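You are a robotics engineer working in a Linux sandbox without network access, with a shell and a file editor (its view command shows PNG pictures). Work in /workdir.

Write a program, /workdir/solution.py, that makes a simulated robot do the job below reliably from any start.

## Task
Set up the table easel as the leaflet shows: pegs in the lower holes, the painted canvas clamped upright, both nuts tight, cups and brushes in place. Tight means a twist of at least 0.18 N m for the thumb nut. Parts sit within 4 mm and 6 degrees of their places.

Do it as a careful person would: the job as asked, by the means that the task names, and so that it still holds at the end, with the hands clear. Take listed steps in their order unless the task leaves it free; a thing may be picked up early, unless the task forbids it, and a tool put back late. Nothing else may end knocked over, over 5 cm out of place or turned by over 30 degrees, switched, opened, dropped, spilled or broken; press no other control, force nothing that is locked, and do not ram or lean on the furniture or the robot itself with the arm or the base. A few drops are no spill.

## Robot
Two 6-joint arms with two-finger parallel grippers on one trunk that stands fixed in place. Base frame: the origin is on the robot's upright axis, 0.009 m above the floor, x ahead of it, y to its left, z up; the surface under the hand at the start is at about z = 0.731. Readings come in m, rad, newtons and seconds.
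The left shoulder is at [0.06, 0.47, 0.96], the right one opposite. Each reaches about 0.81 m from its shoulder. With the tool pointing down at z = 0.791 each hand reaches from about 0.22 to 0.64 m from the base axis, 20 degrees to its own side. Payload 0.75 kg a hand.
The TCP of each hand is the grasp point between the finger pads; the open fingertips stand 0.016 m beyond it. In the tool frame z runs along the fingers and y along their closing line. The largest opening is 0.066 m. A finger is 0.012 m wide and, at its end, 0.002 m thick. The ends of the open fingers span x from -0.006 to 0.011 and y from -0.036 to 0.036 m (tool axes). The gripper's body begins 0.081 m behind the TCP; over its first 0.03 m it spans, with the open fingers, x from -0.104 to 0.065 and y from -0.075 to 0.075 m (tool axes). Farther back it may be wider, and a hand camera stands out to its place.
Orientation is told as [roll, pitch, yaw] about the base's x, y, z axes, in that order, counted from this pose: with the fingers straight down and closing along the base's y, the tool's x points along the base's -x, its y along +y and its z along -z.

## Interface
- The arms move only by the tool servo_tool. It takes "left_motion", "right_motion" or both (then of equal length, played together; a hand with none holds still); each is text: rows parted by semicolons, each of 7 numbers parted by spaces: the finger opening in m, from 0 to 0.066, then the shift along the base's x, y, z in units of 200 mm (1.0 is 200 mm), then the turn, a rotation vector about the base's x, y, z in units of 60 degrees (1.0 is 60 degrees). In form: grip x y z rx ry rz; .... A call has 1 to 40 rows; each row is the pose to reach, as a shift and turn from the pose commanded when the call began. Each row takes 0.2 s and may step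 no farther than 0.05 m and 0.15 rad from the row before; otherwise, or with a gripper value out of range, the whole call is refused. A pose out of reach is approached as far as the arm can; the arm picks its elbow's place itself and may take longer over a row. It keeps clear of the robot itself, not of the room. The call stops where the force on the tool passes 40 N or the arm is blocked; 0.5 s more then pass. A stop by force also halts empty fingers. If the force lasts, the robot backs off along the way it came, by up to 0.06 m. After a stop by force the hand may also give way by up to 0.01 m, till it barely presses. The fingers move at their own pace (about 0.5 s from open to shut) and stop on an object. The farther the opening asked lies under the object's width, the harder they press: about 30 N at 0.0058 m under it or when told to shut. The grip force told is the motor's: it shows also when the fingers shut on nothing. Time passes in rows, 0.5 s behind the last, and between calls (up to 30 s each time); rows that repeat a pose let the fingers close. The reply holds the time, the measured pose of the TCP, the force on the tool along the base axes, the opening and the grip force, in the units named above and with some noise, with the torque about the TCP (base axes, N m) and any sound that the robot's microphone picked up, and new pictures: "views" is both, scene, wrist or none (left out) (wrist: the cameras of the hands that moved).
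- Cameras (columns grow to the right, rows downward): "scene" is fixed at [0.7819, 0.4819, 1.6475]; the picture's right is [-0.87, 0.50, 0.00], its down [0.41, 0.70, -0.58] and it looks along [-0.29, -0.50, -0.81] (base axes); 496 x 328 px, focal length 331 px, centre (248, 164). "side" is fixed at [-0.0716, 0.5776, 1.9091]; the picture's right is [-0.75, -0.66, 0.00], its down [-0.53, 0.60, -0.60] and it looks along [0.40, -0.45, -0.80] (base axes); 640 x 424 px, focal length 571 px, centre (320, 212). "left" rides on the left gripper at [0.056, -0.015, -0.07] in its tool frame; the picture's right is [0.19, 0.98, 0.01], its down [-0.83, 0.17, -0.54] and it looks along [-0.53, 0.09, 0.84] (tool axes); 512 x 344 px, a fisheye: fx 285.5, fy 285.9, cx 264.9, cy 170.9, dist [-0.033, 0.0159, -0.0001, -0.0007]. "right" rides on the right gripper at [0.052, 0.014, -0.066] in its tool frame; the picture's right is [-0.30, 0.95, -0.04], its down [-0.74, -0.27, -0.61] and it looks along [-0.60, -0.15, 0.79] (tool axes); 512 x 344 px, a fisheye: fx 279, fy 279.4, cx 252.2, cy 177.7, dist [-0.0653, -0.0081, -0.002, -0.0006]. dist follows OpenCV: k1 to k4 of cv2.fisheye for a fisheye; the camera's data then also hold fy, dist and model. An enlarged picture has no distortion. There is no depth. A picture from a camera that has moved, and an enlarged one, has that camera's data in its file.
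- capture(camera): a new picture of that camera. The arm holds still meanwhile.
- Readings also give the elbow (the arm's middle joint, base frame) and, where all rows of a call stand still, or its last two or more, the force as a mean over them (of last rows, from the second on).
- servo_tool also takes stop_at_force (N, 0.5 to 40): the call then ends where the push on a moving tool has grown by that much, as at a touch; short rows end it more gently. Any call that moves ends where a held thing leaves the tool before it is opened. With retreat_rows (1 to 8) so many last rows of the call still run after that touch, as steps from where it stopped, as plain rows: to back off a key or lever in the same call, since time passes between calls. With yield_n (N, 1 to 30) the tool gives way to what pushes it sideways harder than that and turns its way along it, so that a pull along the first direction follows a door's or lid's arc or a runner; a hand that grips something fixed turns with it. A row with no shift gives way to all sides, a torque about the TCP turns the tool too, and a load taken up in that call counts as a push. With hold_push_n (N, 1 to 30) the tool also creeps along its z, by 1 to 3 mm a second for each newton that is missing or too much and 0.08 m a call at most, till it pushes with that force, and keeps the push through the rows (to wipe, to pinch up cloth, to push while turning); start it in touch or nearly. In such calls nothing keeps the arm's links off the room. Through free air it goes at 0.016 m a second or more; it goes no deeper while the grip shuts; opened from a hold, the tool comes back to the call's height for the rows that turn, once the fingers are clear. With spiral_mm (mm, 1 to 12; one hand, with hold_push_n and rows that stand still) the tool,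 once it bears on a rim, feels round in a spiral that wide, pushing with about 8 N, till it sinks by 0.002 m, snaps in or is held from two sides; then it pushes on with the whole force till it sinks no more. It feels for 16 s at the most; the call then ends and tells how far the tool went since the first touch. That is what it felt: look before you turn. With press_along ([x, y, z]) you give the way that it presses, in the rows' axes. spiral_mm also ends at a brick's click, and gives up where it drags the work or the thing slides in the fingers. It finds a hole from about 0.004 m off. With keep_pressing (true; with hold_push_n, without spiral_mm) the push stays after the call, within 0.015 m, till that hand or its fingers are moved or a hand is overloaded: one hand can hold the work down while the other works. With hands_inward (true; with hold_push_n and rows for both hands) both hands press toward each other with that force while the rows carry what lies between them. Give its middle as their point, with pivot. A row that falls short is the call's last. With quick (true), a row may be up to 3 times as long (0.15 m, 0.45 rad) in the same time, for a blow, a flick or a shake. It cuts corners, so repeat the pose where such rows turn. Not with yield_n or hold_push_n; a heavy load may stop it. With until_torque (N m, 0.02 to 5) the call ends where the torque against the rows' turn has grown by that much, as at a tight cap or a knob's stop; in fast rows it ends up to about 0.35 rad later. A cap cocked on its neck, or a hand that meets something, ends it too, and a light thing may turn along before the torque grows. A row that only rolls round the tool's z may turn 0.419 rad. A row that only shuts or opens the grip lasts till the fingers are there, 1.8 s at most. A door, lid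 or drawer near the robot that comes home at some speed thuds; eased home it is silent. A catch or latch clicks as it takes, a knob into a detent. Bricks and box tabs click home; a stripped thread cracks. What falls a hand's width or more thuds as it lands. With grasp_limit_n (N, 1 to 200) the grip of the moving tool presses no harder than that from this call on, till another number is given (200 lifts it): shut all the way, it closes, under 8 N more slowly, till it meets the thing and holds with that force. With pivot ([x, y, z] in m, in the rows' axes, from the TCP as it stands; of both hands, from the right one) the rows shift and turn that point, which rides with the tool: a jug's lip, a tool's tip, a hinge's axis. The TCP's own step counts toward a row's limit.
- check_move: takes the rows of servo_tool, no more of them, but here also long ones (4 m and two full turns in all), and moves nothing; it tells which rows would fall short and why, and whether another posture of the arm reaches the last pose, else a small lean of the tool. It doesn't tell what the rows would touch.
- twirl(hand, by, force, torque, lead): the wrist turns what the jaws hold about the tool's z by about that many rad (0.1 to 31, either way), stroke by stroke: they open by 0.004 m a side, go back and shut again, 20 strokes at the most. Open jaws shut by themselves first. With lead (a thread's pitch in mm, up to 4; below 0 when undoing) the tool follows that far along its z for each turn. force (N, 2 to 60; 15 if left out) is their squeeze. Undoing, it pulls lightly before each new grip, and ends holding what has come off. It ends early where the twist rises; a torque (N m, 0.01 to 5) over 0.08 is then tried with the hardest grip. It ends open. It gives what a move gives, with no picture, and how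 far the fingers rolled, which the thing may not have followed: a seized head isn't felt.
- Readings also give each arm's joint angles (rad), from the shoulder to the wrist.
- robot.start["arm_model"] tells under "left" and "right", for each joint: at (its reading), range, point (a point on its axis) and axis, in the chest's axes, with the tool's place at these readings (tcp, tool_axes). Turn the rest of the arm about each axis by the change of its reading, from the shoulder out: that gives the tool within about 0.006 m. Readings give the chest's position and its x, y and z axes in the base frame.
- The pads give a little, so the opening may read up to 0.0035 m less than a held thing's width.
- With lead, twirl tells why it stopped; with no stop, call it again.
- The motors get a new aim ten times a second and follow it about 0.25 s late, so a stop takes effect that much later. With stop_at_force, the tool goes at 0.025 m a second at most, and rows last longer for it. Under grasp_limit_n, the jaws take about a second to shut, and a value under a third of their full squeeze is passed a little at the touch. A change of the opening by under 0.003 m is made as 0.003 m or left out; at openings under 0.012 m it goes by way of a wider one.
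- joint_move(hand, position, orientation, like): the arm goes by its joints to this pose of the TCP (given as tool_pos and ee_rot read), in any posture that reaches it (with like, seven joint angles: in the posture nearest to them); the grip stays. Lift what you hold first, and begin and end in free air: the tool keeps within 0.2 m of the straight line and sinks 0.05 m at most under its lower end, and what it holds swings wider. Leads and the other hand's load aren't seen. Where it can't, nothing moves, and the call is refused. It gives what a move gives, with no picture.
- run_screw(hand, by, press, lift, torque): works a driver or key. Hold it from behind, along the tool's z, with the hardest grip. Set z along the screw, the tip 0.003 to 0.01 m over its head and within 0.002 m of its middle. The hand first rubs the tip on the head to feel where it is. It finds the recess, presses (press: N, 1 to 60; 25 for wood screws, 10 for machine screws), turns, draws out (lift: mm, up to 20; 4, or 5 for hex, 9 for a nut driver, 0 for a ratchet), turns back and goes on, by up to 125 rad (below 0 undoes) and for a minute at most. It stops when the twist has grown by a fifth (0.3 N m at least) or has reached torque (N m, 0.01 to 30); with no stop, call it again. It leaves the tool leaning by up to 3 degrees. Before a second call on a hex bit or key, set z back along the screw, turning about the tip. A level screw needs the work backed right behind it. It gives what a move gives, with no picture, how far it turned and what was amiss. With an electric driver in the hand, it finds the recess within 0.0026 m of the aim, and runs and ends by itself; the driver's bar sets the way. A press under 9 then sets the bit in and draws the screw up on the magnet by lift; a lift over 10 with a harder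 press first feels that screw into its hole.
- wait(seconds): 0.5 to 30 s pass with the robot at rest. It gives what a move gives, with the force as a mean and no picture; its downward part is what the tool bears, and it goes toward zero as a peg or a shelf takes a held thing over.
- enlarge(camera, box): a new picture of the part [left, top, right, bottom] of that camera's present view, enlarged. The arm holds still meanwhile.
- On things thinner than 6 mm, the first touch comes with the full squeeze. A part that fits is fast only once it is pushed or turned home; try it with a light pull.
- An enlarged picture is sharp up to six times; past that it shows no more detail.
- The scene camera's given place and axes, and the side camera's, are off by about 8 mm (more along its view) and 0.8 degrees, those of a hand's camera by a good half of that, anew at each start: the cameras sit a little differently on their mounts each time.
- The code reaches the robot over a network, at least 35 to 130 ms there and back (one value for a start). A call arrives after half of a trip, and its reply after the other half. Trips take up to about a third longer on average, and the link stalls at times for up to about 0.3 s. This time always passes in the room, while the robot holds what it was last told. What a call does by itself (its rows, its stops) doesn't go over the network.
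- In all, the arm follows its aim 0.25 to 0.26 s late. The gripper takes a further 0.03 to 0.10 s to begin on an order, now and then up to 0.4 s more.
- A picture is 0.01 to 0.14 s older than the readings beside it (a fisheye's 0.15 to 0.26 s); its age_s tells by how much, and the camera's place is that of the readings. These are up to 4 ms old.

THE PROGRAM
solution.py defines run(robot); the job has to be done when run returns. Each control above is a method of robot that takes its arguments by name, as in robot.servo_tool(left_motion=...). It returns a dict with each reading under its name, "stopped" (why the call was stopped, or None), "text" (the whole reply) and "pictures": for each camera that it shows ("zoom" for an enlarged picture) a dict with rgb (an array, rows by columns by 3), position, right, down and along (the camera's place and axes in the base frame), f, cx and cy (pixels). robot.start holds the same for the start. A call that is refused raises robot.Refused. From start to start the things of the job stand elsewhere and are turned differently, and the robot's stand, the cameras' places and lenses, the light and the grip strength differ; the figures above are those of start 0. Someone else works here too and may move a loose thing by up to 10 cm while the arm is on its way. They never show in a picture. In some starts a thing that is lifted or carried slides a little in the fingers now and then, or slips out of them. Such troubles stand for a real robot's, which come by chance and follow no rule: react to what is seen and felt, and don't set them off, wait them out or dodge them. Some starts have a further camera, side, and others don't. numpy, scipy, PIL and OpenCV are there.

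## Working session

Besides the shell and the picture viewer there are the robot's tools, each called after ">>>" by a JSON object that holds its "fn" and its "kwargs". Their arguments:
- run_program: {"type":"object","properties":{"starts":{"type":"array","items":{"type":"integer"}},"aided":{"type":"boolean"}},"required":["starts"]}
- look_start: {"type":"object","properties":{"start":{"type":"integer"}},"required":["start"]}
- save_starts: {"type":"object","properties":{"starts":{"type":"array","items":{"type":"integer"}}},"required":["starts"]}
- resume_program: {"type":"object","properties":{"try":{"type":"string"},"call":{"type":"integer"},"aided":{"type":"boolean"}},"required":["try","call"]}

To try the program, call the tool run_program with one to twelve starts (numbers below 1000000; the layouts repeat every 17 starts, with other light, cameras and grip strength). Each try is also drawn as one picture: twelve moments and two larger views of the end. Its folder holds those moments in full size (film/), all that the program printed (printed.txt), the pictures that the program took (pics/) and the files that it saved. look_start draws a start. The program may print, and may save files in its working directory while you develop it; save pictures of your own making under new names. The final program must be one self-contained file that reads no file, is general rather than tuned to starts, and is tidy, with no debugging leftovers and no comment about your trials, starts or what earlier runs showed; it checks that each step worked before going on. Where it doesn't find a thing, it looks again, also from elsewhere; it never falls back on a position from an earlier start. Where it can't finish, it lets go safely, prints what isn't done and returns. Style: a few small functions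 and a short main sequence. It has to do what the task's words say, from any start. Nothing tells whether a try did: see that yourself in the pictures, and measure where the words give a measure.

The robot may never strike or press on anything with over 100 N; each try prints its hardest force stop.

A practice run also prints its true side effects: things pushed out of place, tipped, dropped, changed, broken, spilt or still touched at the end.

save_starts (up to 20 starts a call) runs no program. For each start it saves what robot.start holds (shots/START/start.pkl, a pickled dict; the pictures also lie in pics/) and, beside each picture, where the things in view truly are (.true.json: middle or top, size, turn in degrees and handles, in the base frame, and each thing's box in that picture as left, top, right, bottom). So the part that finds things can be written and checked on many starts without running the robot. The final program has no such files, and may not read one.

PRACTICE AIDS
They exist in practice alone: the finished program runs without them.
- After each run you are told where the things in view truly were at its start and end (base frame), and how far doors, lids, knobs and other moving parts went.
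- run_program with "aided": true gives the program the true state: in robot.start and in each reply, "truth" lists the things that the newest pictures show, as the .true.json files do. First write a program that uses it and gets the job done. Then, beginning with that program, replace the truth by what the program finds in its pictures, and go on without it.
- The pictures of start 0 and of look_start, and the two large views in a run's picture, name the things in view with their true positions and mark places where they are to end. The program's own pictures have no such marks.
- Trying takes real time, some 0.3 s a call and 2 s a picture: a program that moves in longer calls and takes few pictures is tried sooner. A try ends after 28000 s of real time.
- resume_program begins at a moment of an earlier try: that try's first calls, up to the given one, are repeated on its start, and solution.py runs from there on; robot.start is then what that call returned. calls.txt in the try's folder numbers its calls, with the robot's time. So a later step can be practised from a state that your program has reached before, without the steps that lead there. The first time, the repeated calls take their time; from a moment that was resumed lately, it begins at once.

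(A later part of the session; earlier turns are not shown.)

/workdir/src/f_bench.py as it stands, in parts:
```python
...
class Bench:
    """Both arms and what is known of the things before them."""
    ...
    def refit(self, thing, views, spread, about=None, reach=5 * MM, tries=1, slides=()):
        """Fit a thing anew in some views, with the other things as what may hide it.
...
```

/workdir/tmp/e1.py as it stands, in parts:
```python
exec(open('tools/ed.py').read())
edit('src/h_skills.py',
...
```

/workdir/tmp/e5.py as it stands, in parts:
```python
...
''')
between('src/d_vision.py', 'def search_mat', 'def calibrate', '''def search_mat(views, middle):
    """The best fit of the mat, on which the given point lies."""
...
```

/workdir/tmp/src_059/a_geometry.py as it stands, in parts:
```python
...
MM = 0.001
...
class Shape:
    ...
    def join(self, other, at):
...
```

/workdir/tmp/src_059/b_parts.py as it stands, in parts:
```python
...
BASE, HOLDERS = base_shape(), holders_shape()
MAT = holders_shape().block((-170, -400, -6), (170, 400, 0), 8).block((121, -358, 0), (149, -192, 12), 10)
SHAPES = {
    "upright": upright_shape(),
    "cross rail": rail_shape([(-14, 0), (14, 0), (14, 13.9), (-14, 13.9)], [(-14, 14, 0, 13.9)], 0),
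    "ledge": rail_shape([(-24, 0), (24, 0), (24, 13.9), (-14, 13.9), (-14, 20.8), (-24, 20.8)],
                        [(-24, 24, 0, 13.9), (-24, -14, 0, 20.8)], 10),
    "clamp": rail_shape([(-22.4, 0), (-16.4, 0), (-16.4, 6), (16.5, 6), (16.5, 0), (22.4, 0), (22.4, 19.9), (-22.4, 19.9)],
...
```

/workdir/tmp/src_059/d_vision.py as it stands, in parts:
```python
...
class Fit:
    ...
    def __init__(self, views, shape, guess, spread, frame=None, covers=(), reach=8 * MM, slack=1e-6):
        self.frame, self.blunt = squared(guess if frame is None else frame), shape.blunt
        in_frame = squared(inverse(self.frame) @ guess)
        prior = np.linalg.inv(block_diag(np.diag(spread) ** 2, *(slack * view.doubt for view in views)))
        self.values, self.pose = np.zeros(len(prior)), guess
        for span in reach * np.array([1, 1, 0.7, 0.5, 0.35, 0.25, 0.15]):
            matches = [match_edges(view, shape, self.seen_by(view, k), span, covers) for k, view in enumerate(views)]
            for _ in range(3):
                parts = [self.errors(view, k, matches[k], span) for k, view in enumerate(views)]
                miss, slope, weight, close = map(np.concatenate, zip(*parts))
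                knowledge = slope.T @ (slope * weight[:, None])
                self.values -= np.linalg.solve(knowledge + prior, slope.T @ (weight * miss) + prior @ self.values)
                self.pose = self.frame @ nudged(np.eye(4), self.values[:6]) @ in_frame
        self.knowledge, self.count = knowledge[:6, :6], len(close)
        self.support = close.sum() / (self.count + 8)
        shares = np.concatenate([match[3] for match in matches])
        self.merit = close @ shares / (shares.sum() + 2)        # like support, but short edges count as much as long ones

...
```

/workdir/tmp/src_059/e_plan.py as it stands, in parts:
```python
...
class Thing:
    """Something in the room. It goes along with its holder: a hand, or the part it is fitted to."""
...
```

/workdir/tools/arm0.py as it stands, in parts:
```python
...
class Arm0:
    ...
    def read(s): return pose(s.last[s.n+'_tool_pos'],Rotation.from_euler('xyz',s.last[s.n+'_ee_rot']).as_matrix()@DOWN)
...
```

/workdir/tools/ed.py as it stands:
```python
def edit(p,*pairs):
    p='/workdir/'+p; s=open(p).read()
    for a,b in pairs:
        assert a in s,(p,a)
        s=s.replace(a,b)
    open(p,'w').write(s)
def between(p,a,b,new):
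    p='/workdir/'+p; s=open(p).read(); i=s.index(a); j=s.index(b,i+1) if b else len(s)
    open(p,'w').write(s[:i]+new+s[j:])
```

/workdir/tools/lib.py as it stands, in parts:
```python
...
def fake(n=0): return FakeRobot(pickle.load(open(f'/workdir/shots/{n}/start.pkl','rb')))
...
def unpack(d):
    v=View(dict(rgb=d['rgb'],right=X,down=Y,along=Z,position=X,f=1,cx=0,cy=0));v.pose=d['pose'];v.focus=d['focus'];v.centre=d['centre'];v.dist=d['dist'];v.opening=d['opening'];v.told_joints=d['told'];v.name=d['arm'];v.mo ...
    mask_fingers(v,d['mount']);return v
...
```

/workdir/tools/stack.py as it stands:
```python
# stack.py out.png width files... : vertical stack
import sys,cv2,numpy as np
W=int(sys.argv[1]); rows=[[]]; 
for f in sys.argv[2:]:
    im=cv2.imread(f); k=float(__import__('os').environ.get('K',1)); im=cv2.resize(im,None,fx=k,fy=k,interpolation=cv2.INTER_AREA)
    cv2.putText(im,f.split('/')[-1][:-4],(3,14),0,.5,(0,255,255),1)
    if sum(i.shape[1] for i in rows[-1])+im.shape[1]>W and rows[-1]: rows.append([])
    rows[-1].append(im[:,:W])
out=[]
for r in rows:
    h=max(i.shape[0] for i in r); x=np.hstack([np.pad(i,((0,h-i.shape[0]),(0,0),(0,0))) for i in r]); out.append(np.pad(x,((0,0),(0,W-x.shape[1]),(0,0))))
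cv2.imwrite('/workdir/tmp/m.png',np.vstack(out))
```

```bash
cd /workdir; sed -n '/^STEP 0 /,$p' runs/060_start93/log.txt | cut -c1-170 | sed "s/'run', 'install', 'put_in', //" | head -70
```

```text
STEP 0 upright [120 t249 cpu72]
    0 examine upright moved [ 0.2 -0.4 -0.  -0.1 -0.   1.4] sup 0.85 646 0.76
  plan [126 t263 cpu72] upright 0.97 right pad [ 0. -8. 68.] z [ 0.   -0.95 -0.31] y [1. 0. 0.] seat
    1 take upright moved [-0.5 -0.3  0.7 -0.2  0.9  0.2] sup 0.59 334 0.59
  plan [142 t286 cpu73] upright 0.24 right pad [ 0. -8. 68.] z [ 0.   -0.95 -0.31] y [1. 0. 0.] seat
    1 find_base base moved [-0.  -0.3  0.   0.  -0.  -0.1] sup 0.9 741 0.95
    2 update_hold upright moved [-1.4 -0.6 -0.8  0.  -0.1  0. ] sup 0.78 323 0.7
    register [ 0.6 -0.3  0.3]~[0.3 0.4] [ 0.3 -0.4  0.1]~[0.3 0.4] [0. 0. 0.]~[1.9 1.9]
    3 line_up upright moved [ 0.4  0.   0.5  0.  -0.   0. ] sup 0.91 273 0.83
    sink [0. 0.] 0 [ 0.2 -0.3 36.4] -> [-0.1  0.8 33.4] [ 0.3  0.  -0.1] F [ 1. -2.  4.] w 16.8 33.3 [163 t322 cpu75]
    sink [1.4 0. ] 0 [ 1.1  0.2 37. ] -> [ 0.6  1.2 33.5] [ 0.4 -0.1  0.1] F [ 0. -3.  5.] w 16.8 32.7 [167 t325 cpu75]
  TROUBLE [169 t328 cpu75] ('the upright sticks',) ['<module>', 'set_down', 'run']
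  plan [169 t328 cpu75] upright 0.23 right pad [ 0. -9. 68.] z [-0.   -0.95 -0.31] y [ 1. -0. -0.] seat
    3 find_base base moved [-0.2 -0.1  0.  -0.   0.   0. ] sup 0.94 589 0.97
    4 update_hold upright moved [-0.7  0.1 -0.2  0.  -0.  -0. ] sup 0.8 288 0.73
    register [ 0.  -0.3  0.2]~[0.3 0.4] [ 0.1 -0.5  0.1]~[0.3 0.3] [0. 0. 0.]~[1.9 1.9]
    5 line_up upright moved [-0.  -0.2 -0.4 -0.  -0.  -0. ] sup 0.92 240 0.88
    sink [0. 0.] 0 [-0.1  0.2 36.8] -> [ 0.2  0.3 -0.6] [ 0.4 -0.2  0. ] F [ 1. -6.  7.] w 16.8 33.0 [203 t372 cpu76]
    register [-0.3 -0.  -0.3]~[0.3 0.4] [-0.6 -0.6  0.2]~[0.4 0.5]
    6 misplacement upright moved [-0.4 -0.2  0.9 -0.1  0.7  0.8] sup 0.79 637 0.66
  MISPLACED upright [ 0.  -0.5  0.9] tilt 0.7
STATE s1 call 212 time 386.4
STEP 1 upright [212 t386 cpu78]
    6 examine upright moved [0.4 0.1 1.  0.  0.1 2.1] sup 0.72 705 0.69
  plan [218 t397 cpu80] upright 1.59 right pad [  0.  -8. 113.] z [ 0.   -0.95 -0.31] y [-1. -0. -0.] seat
    6 take upright moved [-0.7 -0.4 -0.1  0.  -0.1 -0. ] sup 0.71 302 0.89
  plan [230 t418 cpu81] upright 0.35 right pad [  0.  -8. 113.] z [ 0.   -0.95 -0.31] y [-1. -0. -0.] seat
    6 find_base base moved [ 0.1  0.2 -0.  -0.   0.   0. ] sup 0.93 497 0.95
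    7 update_hold upright moved [ 0.8  0.7 -2.3  0.  -0.1 -0. ] sup 0.81 319 0.84
    register [ 0.3 -0.2  0.2]~[0.3 0.4] [-0.  -0.2  0.6]~[0.3 0.4] [-0.5  0.1 -0.2]~[0.4 0.7]
    8 line_up upright moved [-0.1 -0.1  0.2 -0.  -0.  -0. ] sup 0.86 254 0.87
    sink [0. 0.] 0 [ 0.4 -0.1 36.3] -> [ 0.1  2.4 -0.8] [ 0.7 -0.1  0.1] F [-1.  0.  6.] w 16.8 33.2 [265 t475 cpu83]
    register [-0.   0.4  0.5]~[0.3 0.3] [-0.2 -0.2 -0.3]~[0.3 0.4]
    9 misplacement upright moved [-0.2 -0.1  2.   0.2  0.1  0.5] sup 0.59 650 0.7
    9 find_base base moved [ 0.2  0.4 -0.   0.  -0.  -0. ] sup 0.93 376 0.94
    register [-0.2  0.   0.3]~[0.3 0.4] [ 0.2  0.3 -0.2]~[0.3 0.5]
    10 misplacement upright moved [ 0.6  0.2  6.5 -0.3  0.6  2.3] sup 0.82 569 0.62
  MISPLACED upright [ 0.  -0.5  6.5] tilt 0.8
    10 find_base base moved [-0.5 -0.4  0.  -0.   0.   0.1] sup 0.85 371 0.92
    register [-0.6 -0.1  0.1]~[0.3 0.4] [-0.5  0.   0.2]~[0.3 0.4]
    11 misplacement upright moved [-0.1 -1.   2.3 -0.4  0.7 -0.1] sup 0.87 404 0.84
  MISPLACED upright [ 0.9 -0.8  2.2] tilt 0.8
STATE s2 call 292 time 511.9
STEP 2 cross rail [292 t512 cpu89]
    11 examine cross rail moved [ 0.1 -0.1  0.6 -0.1 -0.3 -0.1] sup 0.88 485 0.89
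  plan [299 t524 cpu90] cross rail 1.83 left pad [56.  0.  9.] z [-0.74  0.   -0.67] y [0. 1. 0.] seat
    11 take cross rail moved [-0.5 -0.1  0.1 -0.  -0.1 -0. ] sup 0.94 155 0.94
  plan [312 t540 cpu90] cross rail 0.66 left pad [56.  0.  9.] z [-0.74  0.   -0.67] y [0. 1. 0.] seat
    11 find_base base moved [ 0.3  0.1  0.   0.  -0.  -0. ] sup 0.93 570 0.96
    12 update_hold cross rail moved [ 1.2  0.6  0.1  0.2  0.1 -0.2] sup 0.8 352 0.79
    register [-1.6 -0.3 -0.2]~[0.8 0.8] [-0.4 -0.4  0.2]~[1.3 0.9] [0. 0. 0.]~[1.9 1.9]
    13 line_up cross rail moved [-1.2 -0.3 -0.6 -0.   0.  -0. ] sup 0.93 359 0.91
    sink [0. 0.] 0 [  0.3   0.5 204. ] -> [  0.2  -1.1 175.6] [ 0.4 -0.5 -0.4] F [3. 2. 0.] w 26.8 32.8 [333 t572 cpu92]
    sink [0. 0.] 10 [  0.2  -1.1 175.6] -> [ 1.2 -0.5 69.2] [-0.2 -1.  -0. ] F [ 2.  0. 19.] w 12.8 32.4 [341 t585 cpu92]
    sink [2.5 0. ] 0 [ 1.9  0.8 74.2] -> [ 3.4  2.2 74.5] [-0.3 -1.2  0.5] F [-11.  -5.  13.] w 12.6 33.3 [359 t602 cpu92]
    sink [2.5 0. ] 10 [ 3.4  2.2 74.5] -> [ 2.6  0.2 63. ] [-0.3 -0.8 -0.3] F [-1. -0. 19.] w 12.8 33.5 [361 t604 cpu92]
    sink [-1.2  2.2] 0 [-1.4  1.3 66.6] -> [ 0.4  2.4 67.3] [-0.3 -1.1  0.2] F [-13.  -5.  13.] w 12.6 32.6 [367 t611 cpu92]
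    sink [-1.2  2.2] 10 [ 0.4  2.4 67.3] -> [-0.2  1.  56.7] [-0.4 -0.9 -0.2] F [-0. -1. 19.] w 12.6 32.7 [369 t614 cpu92]
    sink [-1.3 -2.2] 0 [-1.9  1.  62.2] -> [-0.9  2.3 62.9] [-0.3 -1.2  0.5] F [-11.  -3.  13.] w 12.6 33.0 [387 t630 cpu92]
    sink [-1.3 -2.2] 10 [-0.9  2.3 62.9] -> [-0.7  1.2 35.5] [-0.1 -0.9  0.4] F [ 1. -0. 19.] w 11.6 33.1 [394 t640 cpu92]
    sink [-2.5  0. ] 0 [-2.2 -0.1 38.2] -> [-0.3  0.7 35.3] [-0.2 -1.5  0. ] F [-9. -4. 12.] w 11.4 32.5 [397 t644 cpu92]
    sink [-2.5  0. ] 10 [-0.3  0.7 35.3] -> [-0.3  0.7 33.9] [-0.2 -1.   0.2] F [-5. -2. 19.] w 11.2 32.7 [398 t646 cpu92]
    sink [ 1.3 -2.2] 0 [-0.5  2.1 36.8] -> [ 2.1  3.8 37.3] [-0.7 -1.3  1. ] F [-9. -4. 12.] w 10.4 32.4 [416 t662 cpu92]
    sink [ 1.3 -2.2] 10 [ 2.1  3.8 37.3] -> [ 2.3  3.3 31.6] [-0.2 -1.2  0.5] F [ 1. -1. 21.] w 10.4 32.5 [418 t665 cpu92]
    sink [1.3 2.2] 0 [ 0.4  2.1 33.1] -> [ 2.5  5.1 31.7] [-0.1 -1.   0.5] F [-12.  -4.  12.] w 10.0 33.2 [420 t668 cpu92]
    sink [1.3 2.2] 10 [ 2.5  5.1 31.7] -> [ 2.7  4.6 27.8] [-0.1 -1.1  0.1] F [ 3.  0. 19.] w 9.8 33.2 [422 t671 cpu92]
CALL 423 servo_tool ['stops so far: 1', 'stopped in row 15 (left hand): the arm was blocked (hand on something outside); the commanded pose is now the measured one']
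  TROUBLE [425 t680 cpu92] ('the cross rail sticks',) ['<module>', 'set_down', 'run']
  plan [425 t680 cpu92] cross rail 0.68 left pad [56.  0.  9.] z [-0.75 -0.   -0.67] y [-0.  1. -0.] seat
    14 find_base base moved [ 0.8  0.7 -0.   0.  -0.  -0.1] sup 0.2 578 0.19
```

```bash
cd /workdir; ls runs/060_start93/film; sed -n 330,343p runs/060_start93/calls.txt | cut -c1-200; K=0.8 python tools/stack.py 1420 runs/060_start93/v01[2345]_*; sed -n '/^STEP 0 /,$p' runs/060_start101/log.txt | cut -c1-150 | sed "s/'run', 'install', 'put_in', //" | grep -v "find_base\|TROUBLE" | sed -n 1,62p
```

```text
00_0s.png
01_101s.png
02_214s.png
03_441s.png
04_843s.png
05_1201s.png
06_1481s.png
07_2051s.png
08_2856s.png
09_3544s.png
10_4154s.png
11_4636s.png
330 569.0 s servo_tool
331 570.0 s servo_tool
332 571.0 s servo_tool
333 572.1 s servo_tool
334 573.3 s servo_tool
335 575.1 s servo_tool
336 576.9 s servo_tool
337 578.8 s servo_tool
338 580.6 s servo_tool
339 582.0 s servo_tool
340 583.4 s servo_tool
341 584.8 s servo_tool
342 586.2 s servo_tool
343 587.0 s servo_tool
STEP 0 upright [132 t275 cpu76]
    0 examine upright moved [-0.1 -0.2  1.1  0.   0.1 -0.5] sup 0.84 922 0.78
  plan [140 t292 cpu77] upright 1.08 left pad [ 0. -8. 68.] z [ 0.   -0.95 -0.31] y [1. 0. 0.] seat
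    0 take upright moved [ 0.3  0.5 -0.6 -0.2  0.2  0. ] sup 0.88 332 0.64
  plan [153 t308 cpu77] upright 0.28 left pad [ 0. -8. 68.] z [ 0.   -0.95 -0.31] y [1. 0. 0.] seat
    1 update_hold upright moved [ 1.1 -0.7  0.3 -0.4 -0.2  0.3] sup 0.88 319 0.73
    register [-0.5  0.1 -0.2]~[0.3 0.4] [-0.4 -0.2  0.2]~[0.3 0.5] [0. 0. 0.]~[1.9 1.9]
    2 line_up upright moved [-0.4  0.5 -0.4 -0.  -0.  -0. ] sup 0.9 256 0.83
    sink [0. 0.] 0 [-0.  -0.1 38.3] -> [-0.7  0.8 -0.3] [0.4 0.1 0.1] F [ 1. -0.  5.] w 17.1 23.3 [187 t354 cpu81]
    register [ 0.6 -0.2  0.8]~[0.3 0.4] [ 0.1 -0.2 -0.1]~[0.3 0.3]
    3 misplacement upright moved [-0.8 -0.3  0.8  0.   0.7 -0. ] sup 0.88 329 0.8
  MISPLACED upright [ 0.2 -0.9  0.6] tilt 0.7
STATE s1 call 196 time 365.4
STEP 1 upright [196 t365 cpu81]
    3 examine upright moved [ 0.4  0.  -0.7 -0.  -0.  -1.3] sup 0.92 860 0.77
  plan [203 t380 cpu82] upright 1.01 right pad [ 0. -7. 66.] z [ 0.   -0.87 -0.5 ] y [1. 0. 0.] seat
    3 take upright moved [-0.5  0.1 -0.2 -0.  -0.1 -0. ] sup 0.86 317 0.67
  plan [212 t392 cpu82] upright 0.22 right pad [ 0. -7. 66.] z [ 0.   -0.87 -0.5 ] y [1. 0. 0.] seat
    4 update_hold upright moved [10.   1.2  4.9 -0.1 -2.9 -0.2] sup 0.58 303 0.64
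    register [0.8 0.4 0.3]~[0.3 0.5] [ 1.3 -1.3 -1.1]~[0.3 0.4] [0. 0. 0.]~[1.9 1.9]
    5 line_up upright moved [-0.1 -0.1 -0.1 -0.   0.   0. ] sup 0.68 224 0.63
    sink [0. 0.] 0 [ 2.1  2.1 38.6] -> [-0.5  2.7 38.4] [ 0.9 -0.2  0.5] F [ 3. -5. 11.] w 17.1 22.8 [248 t446 cpu87]
    sink [1.4 0. ] 0 [ 2.7  1.1 38.3] -> [ 1.4  2.6 38.4] [ 1.  -0.4  0.5] F [ 2. -4. 12.] w 17.1 22.9 [266 t460 cpu87]
  plan [268 t462 cpu87] upright 0.23 right pad [-0. -1. 60.] z [ 0.01 -0.84 -0.54] y [1. 0. 0.] seat
    6 update_hold upright moved [-6.2 -1.  -5.8  0.1 -2.1 -0. ] sup 0.62 359 0.73
    register [ 0.1 -0.1  0.1]~[0.3 0.4] [ 1.1 -1.  -1.2]~[0.3 0.4] [0.1 0.2 0.6]~[0.4 0.7]
    7 line_up upright moved [-0.2  0.3  0.8 -0.   0.   0. ] sup 0.68 295 0.83
    sink [0. 0.] 0 [-1.4 -1.1 35.8] -> [-2.1  0.9 33.8] [0.6 0.  0.6] F [ 2. -3.  8.] w 17.1 22.6 [305 t512 cpu91]
    sink [-1.  1.] 0 [-2.  -0.2 35.4] -> [-2.8  1.8 33.9] [ 0.6 -0.1  0.3] F [ 1. -3.  7.] w 17.1 22.8 [323 t527 cpu91]
  plan [325 t529 cpu91] upright 0.24 right pad [-0. -9. 65.] z [ 0.01 -0.82 -0.57] y [1. 0. 0.] seat
    8 update_hold upright moved [ 2.5  0.1  0.5  0.7 -4.8 -0.1] sup 0.6 332 0.73
    register [ 1.3  0.5 -0.1]~[0.3 0.4] [ 1.1 -0.8 -0.9]~[0.3 0.4] [0. 0. 0.]~[1.9 1.9]
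    9 line_up upright moved [ 0.6 -0.  -0.  -0.  -0.  -0. ] sup 0.63 286 0.8
    sink [0. 0.] 0 [ 0.3  0.  36.5] -> [-0.2  1.8 36.4] [ 0.8 -0.4  0.7] F [ 1. -2.  8.] w 17.1 22.6 [347 t566 cpu95]
    sink [ 0.1 -1.4] 0 [-0.2 -1.3 36.8] -> [-0.5  0.1 35.8] [ 0.7 -0.   0.6] F [ 0. -2.  9.] w 17.1 22.5 [351 t570 cpu95]
  plan [353 t572 cpu95] upright 0.24 right pad [  0. -11.  64.] z [ 0.01 -0.77 -0.64] y [1. 0. 0.] seat
    10 update_hold upright moved [-5.2  0.   0.4 -0.   3.8 -0.4] sup 0.63 356 0.77
    register [0.5 0.3 0.2]~[0.3 0.4] [ 1.3 -0.8 -1. ]~[0.3 0.4] [0.2 0.3 0.9]~[0.4 0.6]
    11 line_up upright moved [ 0.2  0.5  0.8 -0.   0.  -0. ] sup 0.63 301 0.79
    sink [0. 0.] 0 [ 0.  -0.3 35.2] -> [-0.7  1.7 35.4] [ 0.9 -0.3  0.7] F [ 1. -4.  9.] w 17.1 22.5 [375 t609 cpu99]
    sink [0.9 1.1] 0 [ 1.3  0.8 36.4] -> [ 0.3  2.4 35.8] [ 0.6 -0.1  0.3] F [ 1. -3.  7.] w 17.1 22.9 [389 t621 cpu99]
  plan [391 t623 cpu99] upright 0.24 right pad [ -0. -12.  64.] z [ 0.01 -0.81 -0.59] y [ 1.  0. -0.] seat
    12 update_hold upright moved [-6.3 -1.1  0.4 -0.5  5.4 -0.3] sup 0.64 359 0.73
    register [1.  0.1 0.8]~[0.3 0.5] [ 2.1 -1.7 -1.5]~[0.3 0.4] [ 0.2 -0.2  1.1]~[0.8 1. ]
    13 line_up upright moved [0.2 0.1 0.9 0.  0.  0. ] sup 0.63 294 0.78
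    sink [0. 0.] 0 [ 0.1  0.1 36.5] -> [ 0.4  0.2 33.2] [ 0.3 -0.3  0.3] F [-0. -2.  3.] w 17.1 22.5 [417 t664 cpu104]
    sink [-1.4 -0.2] 0 [-1.  -0.3 36.2] -> [-1.1  0.6 33.1] [ 0.6 -0.3  0.3] F [ 1. -2.  5.] w 17.1 22.2 [421 t668 cpu104]
  plan [423 t670 cpu104] upright 0.23 right pad [  0. -12.  66.] z [ 0.01 -0.86 -0.51] y [ 1.  0. -0.] seat
    14 update_hold upright moved [ 4.8  0.4 -1.6  0.3 -2.7  0.1] sup 0.62 327 0.71
    register [0.3 0.  0.1]~[0.3 0.4] [ 1.4 -1.1 -0.9]~[0.3 0.4] [0.1 0.1 0.9]~[1.7 1.3]
    15 line_up upright moved [-0.2  0.4  0.7 -0.   0.  -0. ] sup 0.62 265 0.75
    sink [0. 0.] 0 [-0.1 -0.3 36.1] -> [-1.   1.6 33.7] [ 0.6 -0.1  0.2] F [ 0. -2.  5.] w 17.1 22.0 [446 t709 cpu108]
    sink [ 1.1 -0.8] 0 [ 0.9 -1.4 36.6] -> [ 0.8 -0.4 33.4] [ 0.4 -0.1  0.4] F [ 0. -3.  5.] w 17.1 22.6 [450 t713 cpu108]
  plan [452 t715 cpu108] upright 0.23 right pad [ -0. -11.  65.] z [ 0.01 -0.83 -0.55] y [ 1.  0. -0.] seat
    16 update_hold upright moved [-2.7 -0.1  0.   0.1  1.6  0. ] sup 0.67 329 0.75
    register [ 0.1  0.3 -0.3]~[0.3 0.4] [ 1.3 -0.7 -0.5]~[0.3 0.4] [0.1 0.1 0.7]~[1.7 1.3]
    17 line_up upright moved [ 0.3 -0.1  1.  -0.  -0.  -0. ] sup 0.64 261 0.81
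    sink [0. 0.] 0 [-0.  -0.2 36.5] -> [-1.   1.  34.9] [ 0.5 -0.4  0.5] F [ 0. -2.  5.] w 17.1 22.8 [476 t756 cpu112]
    sink [-0.3  1.4] 0 [-0.8  1.5 36.5] -> [-1.1  2.  35.3] [ 0.5 -0.1  0.2] F [ 1. -3.  6.] w 17.1 22.7 [480 t759 cpu112]
  plan [482 t761 cpu112] upright 0.23 right pad [  0. -11.  65.] z [ 0.   -0.85 -0.53] y [ 1.  0. -0.] seat
    18 update_hold upright moved [ 2.6  0.6 -1.8  0.4 -3.3 -0.1] sup 0.59 348 0.74
    register [-0.1  0.3 -0.4]~[0.3 0.4] [ 1.2 -0.2 -0.8]~[0.3 0.4] [0.1 0.  0.7]~[1.7 1.3]
```

View /workdir/tmp/m.png

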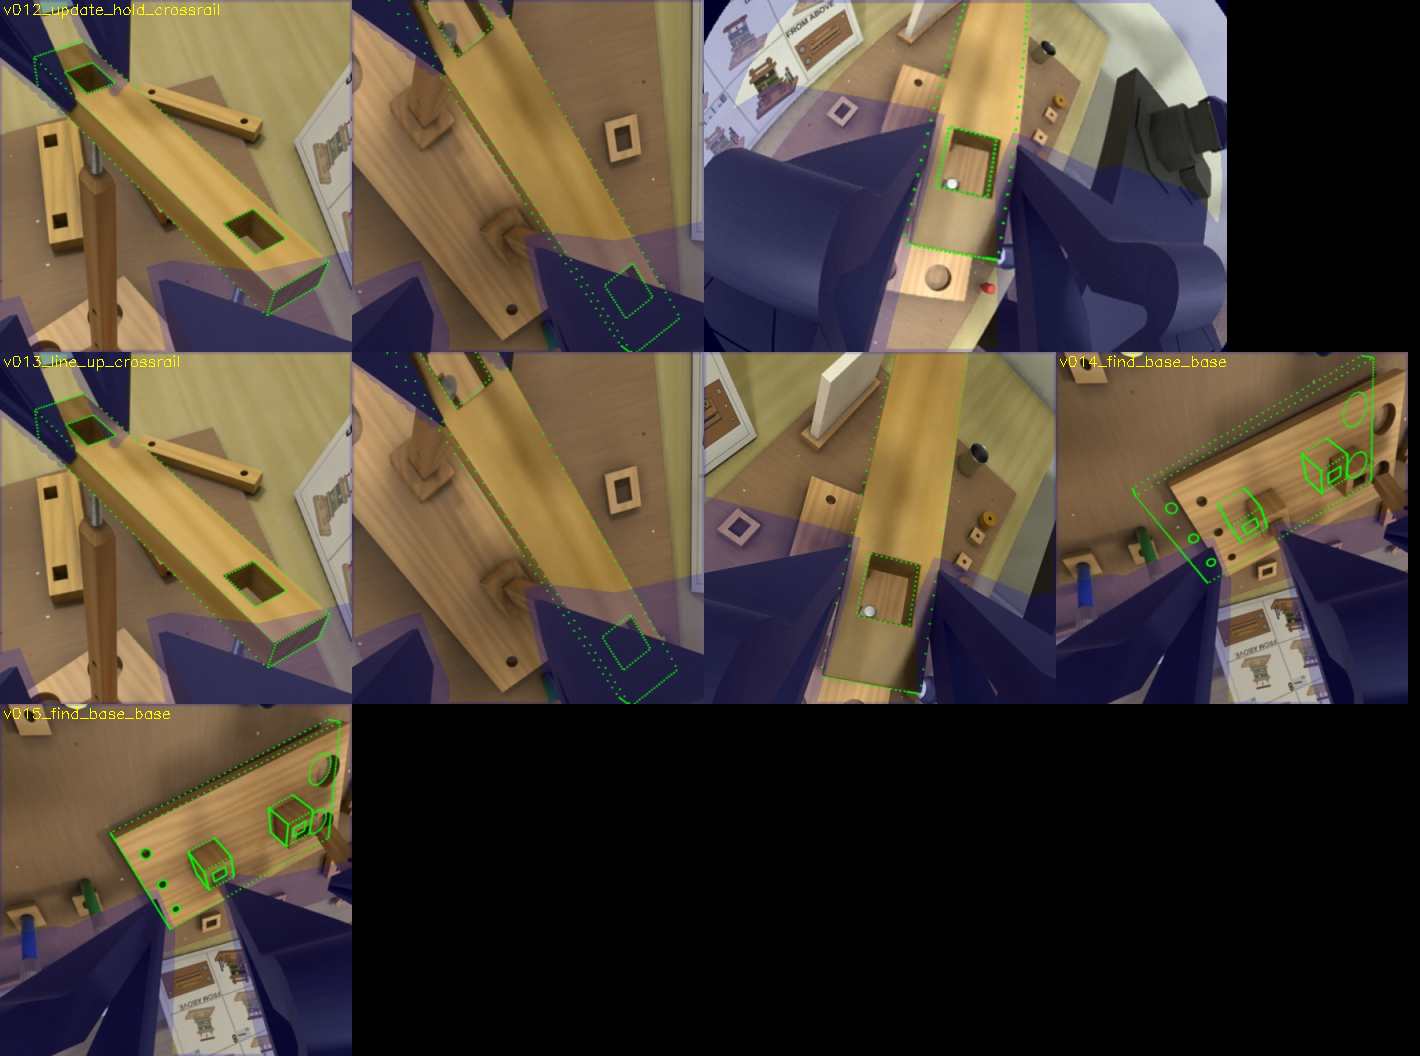

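```bash
cd /workdir; K=1.05 python tools/stack.py 1420 runs/060_start101/v00[579]_* ; for f in runs/05[39]_*/log.txt runs/060_*/log.txt; do awk -v f=$(basename $(dirname $f)) '/^STEP/{s=$3} /sink/ && (s=="cross"||s=="ledge"||s=="clamp"||s=="head"){a[s]=a[s] "|" $0; n[s]++} END{for(k in a) if(n[k]>1) print f,k,a[k]}' $f; done | sed 's/\[[0-9]* t[0-9]* cpu[0-9]*\]//g; s/  */ /g; s/sink //g' | cut -c1-330
```

```text
053_start61 clamp | [0. 0.] 0 [ 0.2 0.5 65.4] -> [ 0.6 0.3 34.2] [ 0.3 -0.5 0.1] F [-0. 0. 4.] w 44.1 33.5 | [0. 0.] 10 [ 0.6 0.3 34.2] -> [ 3.3 -0.1 31.4] [ 0.8 -1.7 -0.1] F [ 1. 1. 23.] w 44.1 32.7 | [2.5 0. ] 0 [ 2.3 0. 34.7] -> [2.8 0.8 9.5] [ 0. -0.4 -0. ] F [0. 0. 3.] w 44.1 33.0 | [2.5 0. ] 10 [2.8 0.8 9.5] -> [ 1.4 0.7 -
060_start93 cross | [0. 0.] 0 [ 0.3 0.5 204. ] -> [ 0.2 -1.1 175.6] [ 0.4 -0.5 -0.4] F [3. 2. 0.] w 26.8 32.8 | [0. 0.] 10 [ 0.2 -1.1 175.6] -> [ 1.2 -0.5 69.2] [-0.2 -1. -0. ] F [ 2. 0. 19.] w 12.8 32.4 | [2.5 0. ] 0 [ 1.9 0.8 74.2] -> [ 3.4 2.2 74.5] [-0.3 -1.2 0.5] F [-11. -5. 13.] w 12.6 33.3 | [2.5 0. ] 10 [ 3.4 2.2 74.5] -
```

View /workdir/tmp/m.png

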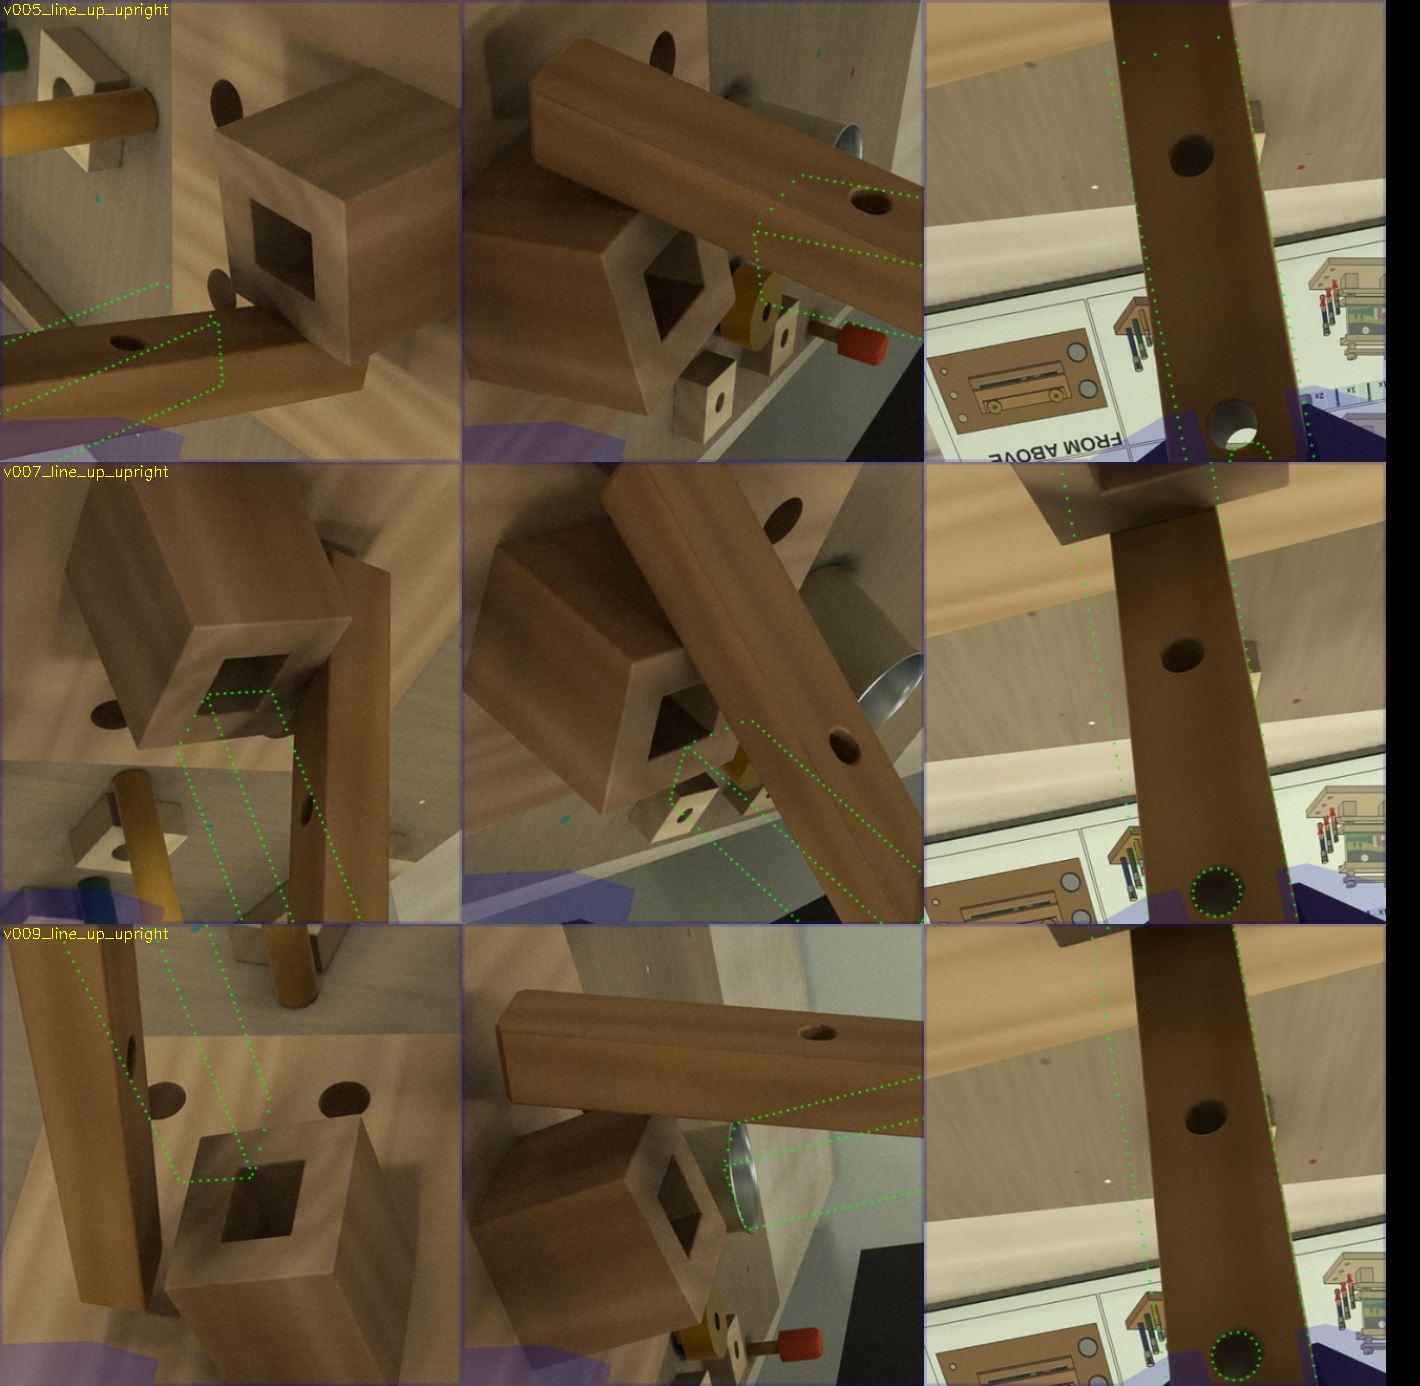

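```bash
cd /workdir; cat > tmp/e2.py <<'E'
exec(open('tools/ed.py').read())
edit('src/d_vision.py',
('''        self.support = close.sum() / (self.count + 8)
''', '''        self.support = close.sum() / (self.count + 8)
        self.accord = min((part[3].sum() + 8) / (len(part[3]) + 8) for part in parts)      # the support in the worst view
'''))
E
python tmp/e2.py; cat > tmp/u3.py <<'E'
exec(open('/workdir/tools/lib.py').read())
def load(f):
    D=pickle.load(open(f,'rb'))
    b=Bench(R0); b.mat=Thing('mat',MAT,D['mat']); b.things=[Thing(n,BASE if n=='base' else SHAPES[n],p) for n,p in D['things']]
    th=Thing(D['name'],SHAPES.get(D['name'],BASE),D['pose']); V=[]
    for d in D['views']:
        v=unpack(d); v.free=d['free']; v.cast=d['cast']; v.doubt=d['doubt']; V.append(v)
    return D,b,th,V
R0=fake(0)
if __name__=='__main__':
  out=[]
  for f in sorted(glob.glob('runs/059_*/fit*.pkl')+glob.glob('runs/060_*/fit*.pkl')):
    D,b,th,V=load(f)
    if D['tag']!='update_hold': continue
    th.pose=D['result']; fit=b.refit(th,V,*D['a'],about=D['k']['about'],reach=3*MM)
    out.append((round(fit.accord,2),round(fit.support,2),f[14:-4],D['name']))
  out.sort(); print(len(out)); print('; '.join(' '.join(map(str,o)) for o in out[:60]))
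E
timeout 550 python tmp/u3.py
```

```text
Traceback (most recent call last):
  File "/workdir/tmp/u3.py", line 13, in <module>
    D,b,th,V=load(f)
             ~~~~^^^
  File "/workdir/tmp/u3.py", line 4, in load
    b=Bench(R0); b.mat=Thing('mat',MAT,D['mat']); b.things=[Thing(n,BASE if n=='base' else SHAPES[n],p) for n,p in D['things']]
  File "/workdir/src/f_bench.py", line 76, in __init__
    self.chance, self.mishaps = np.random.default_rng(0), (Trouble, robot.Refused)
                                                                    ^^^^^^^^^^^^^
AttributeError: 'FakeRobot' object has no attribute 'Refused'
```

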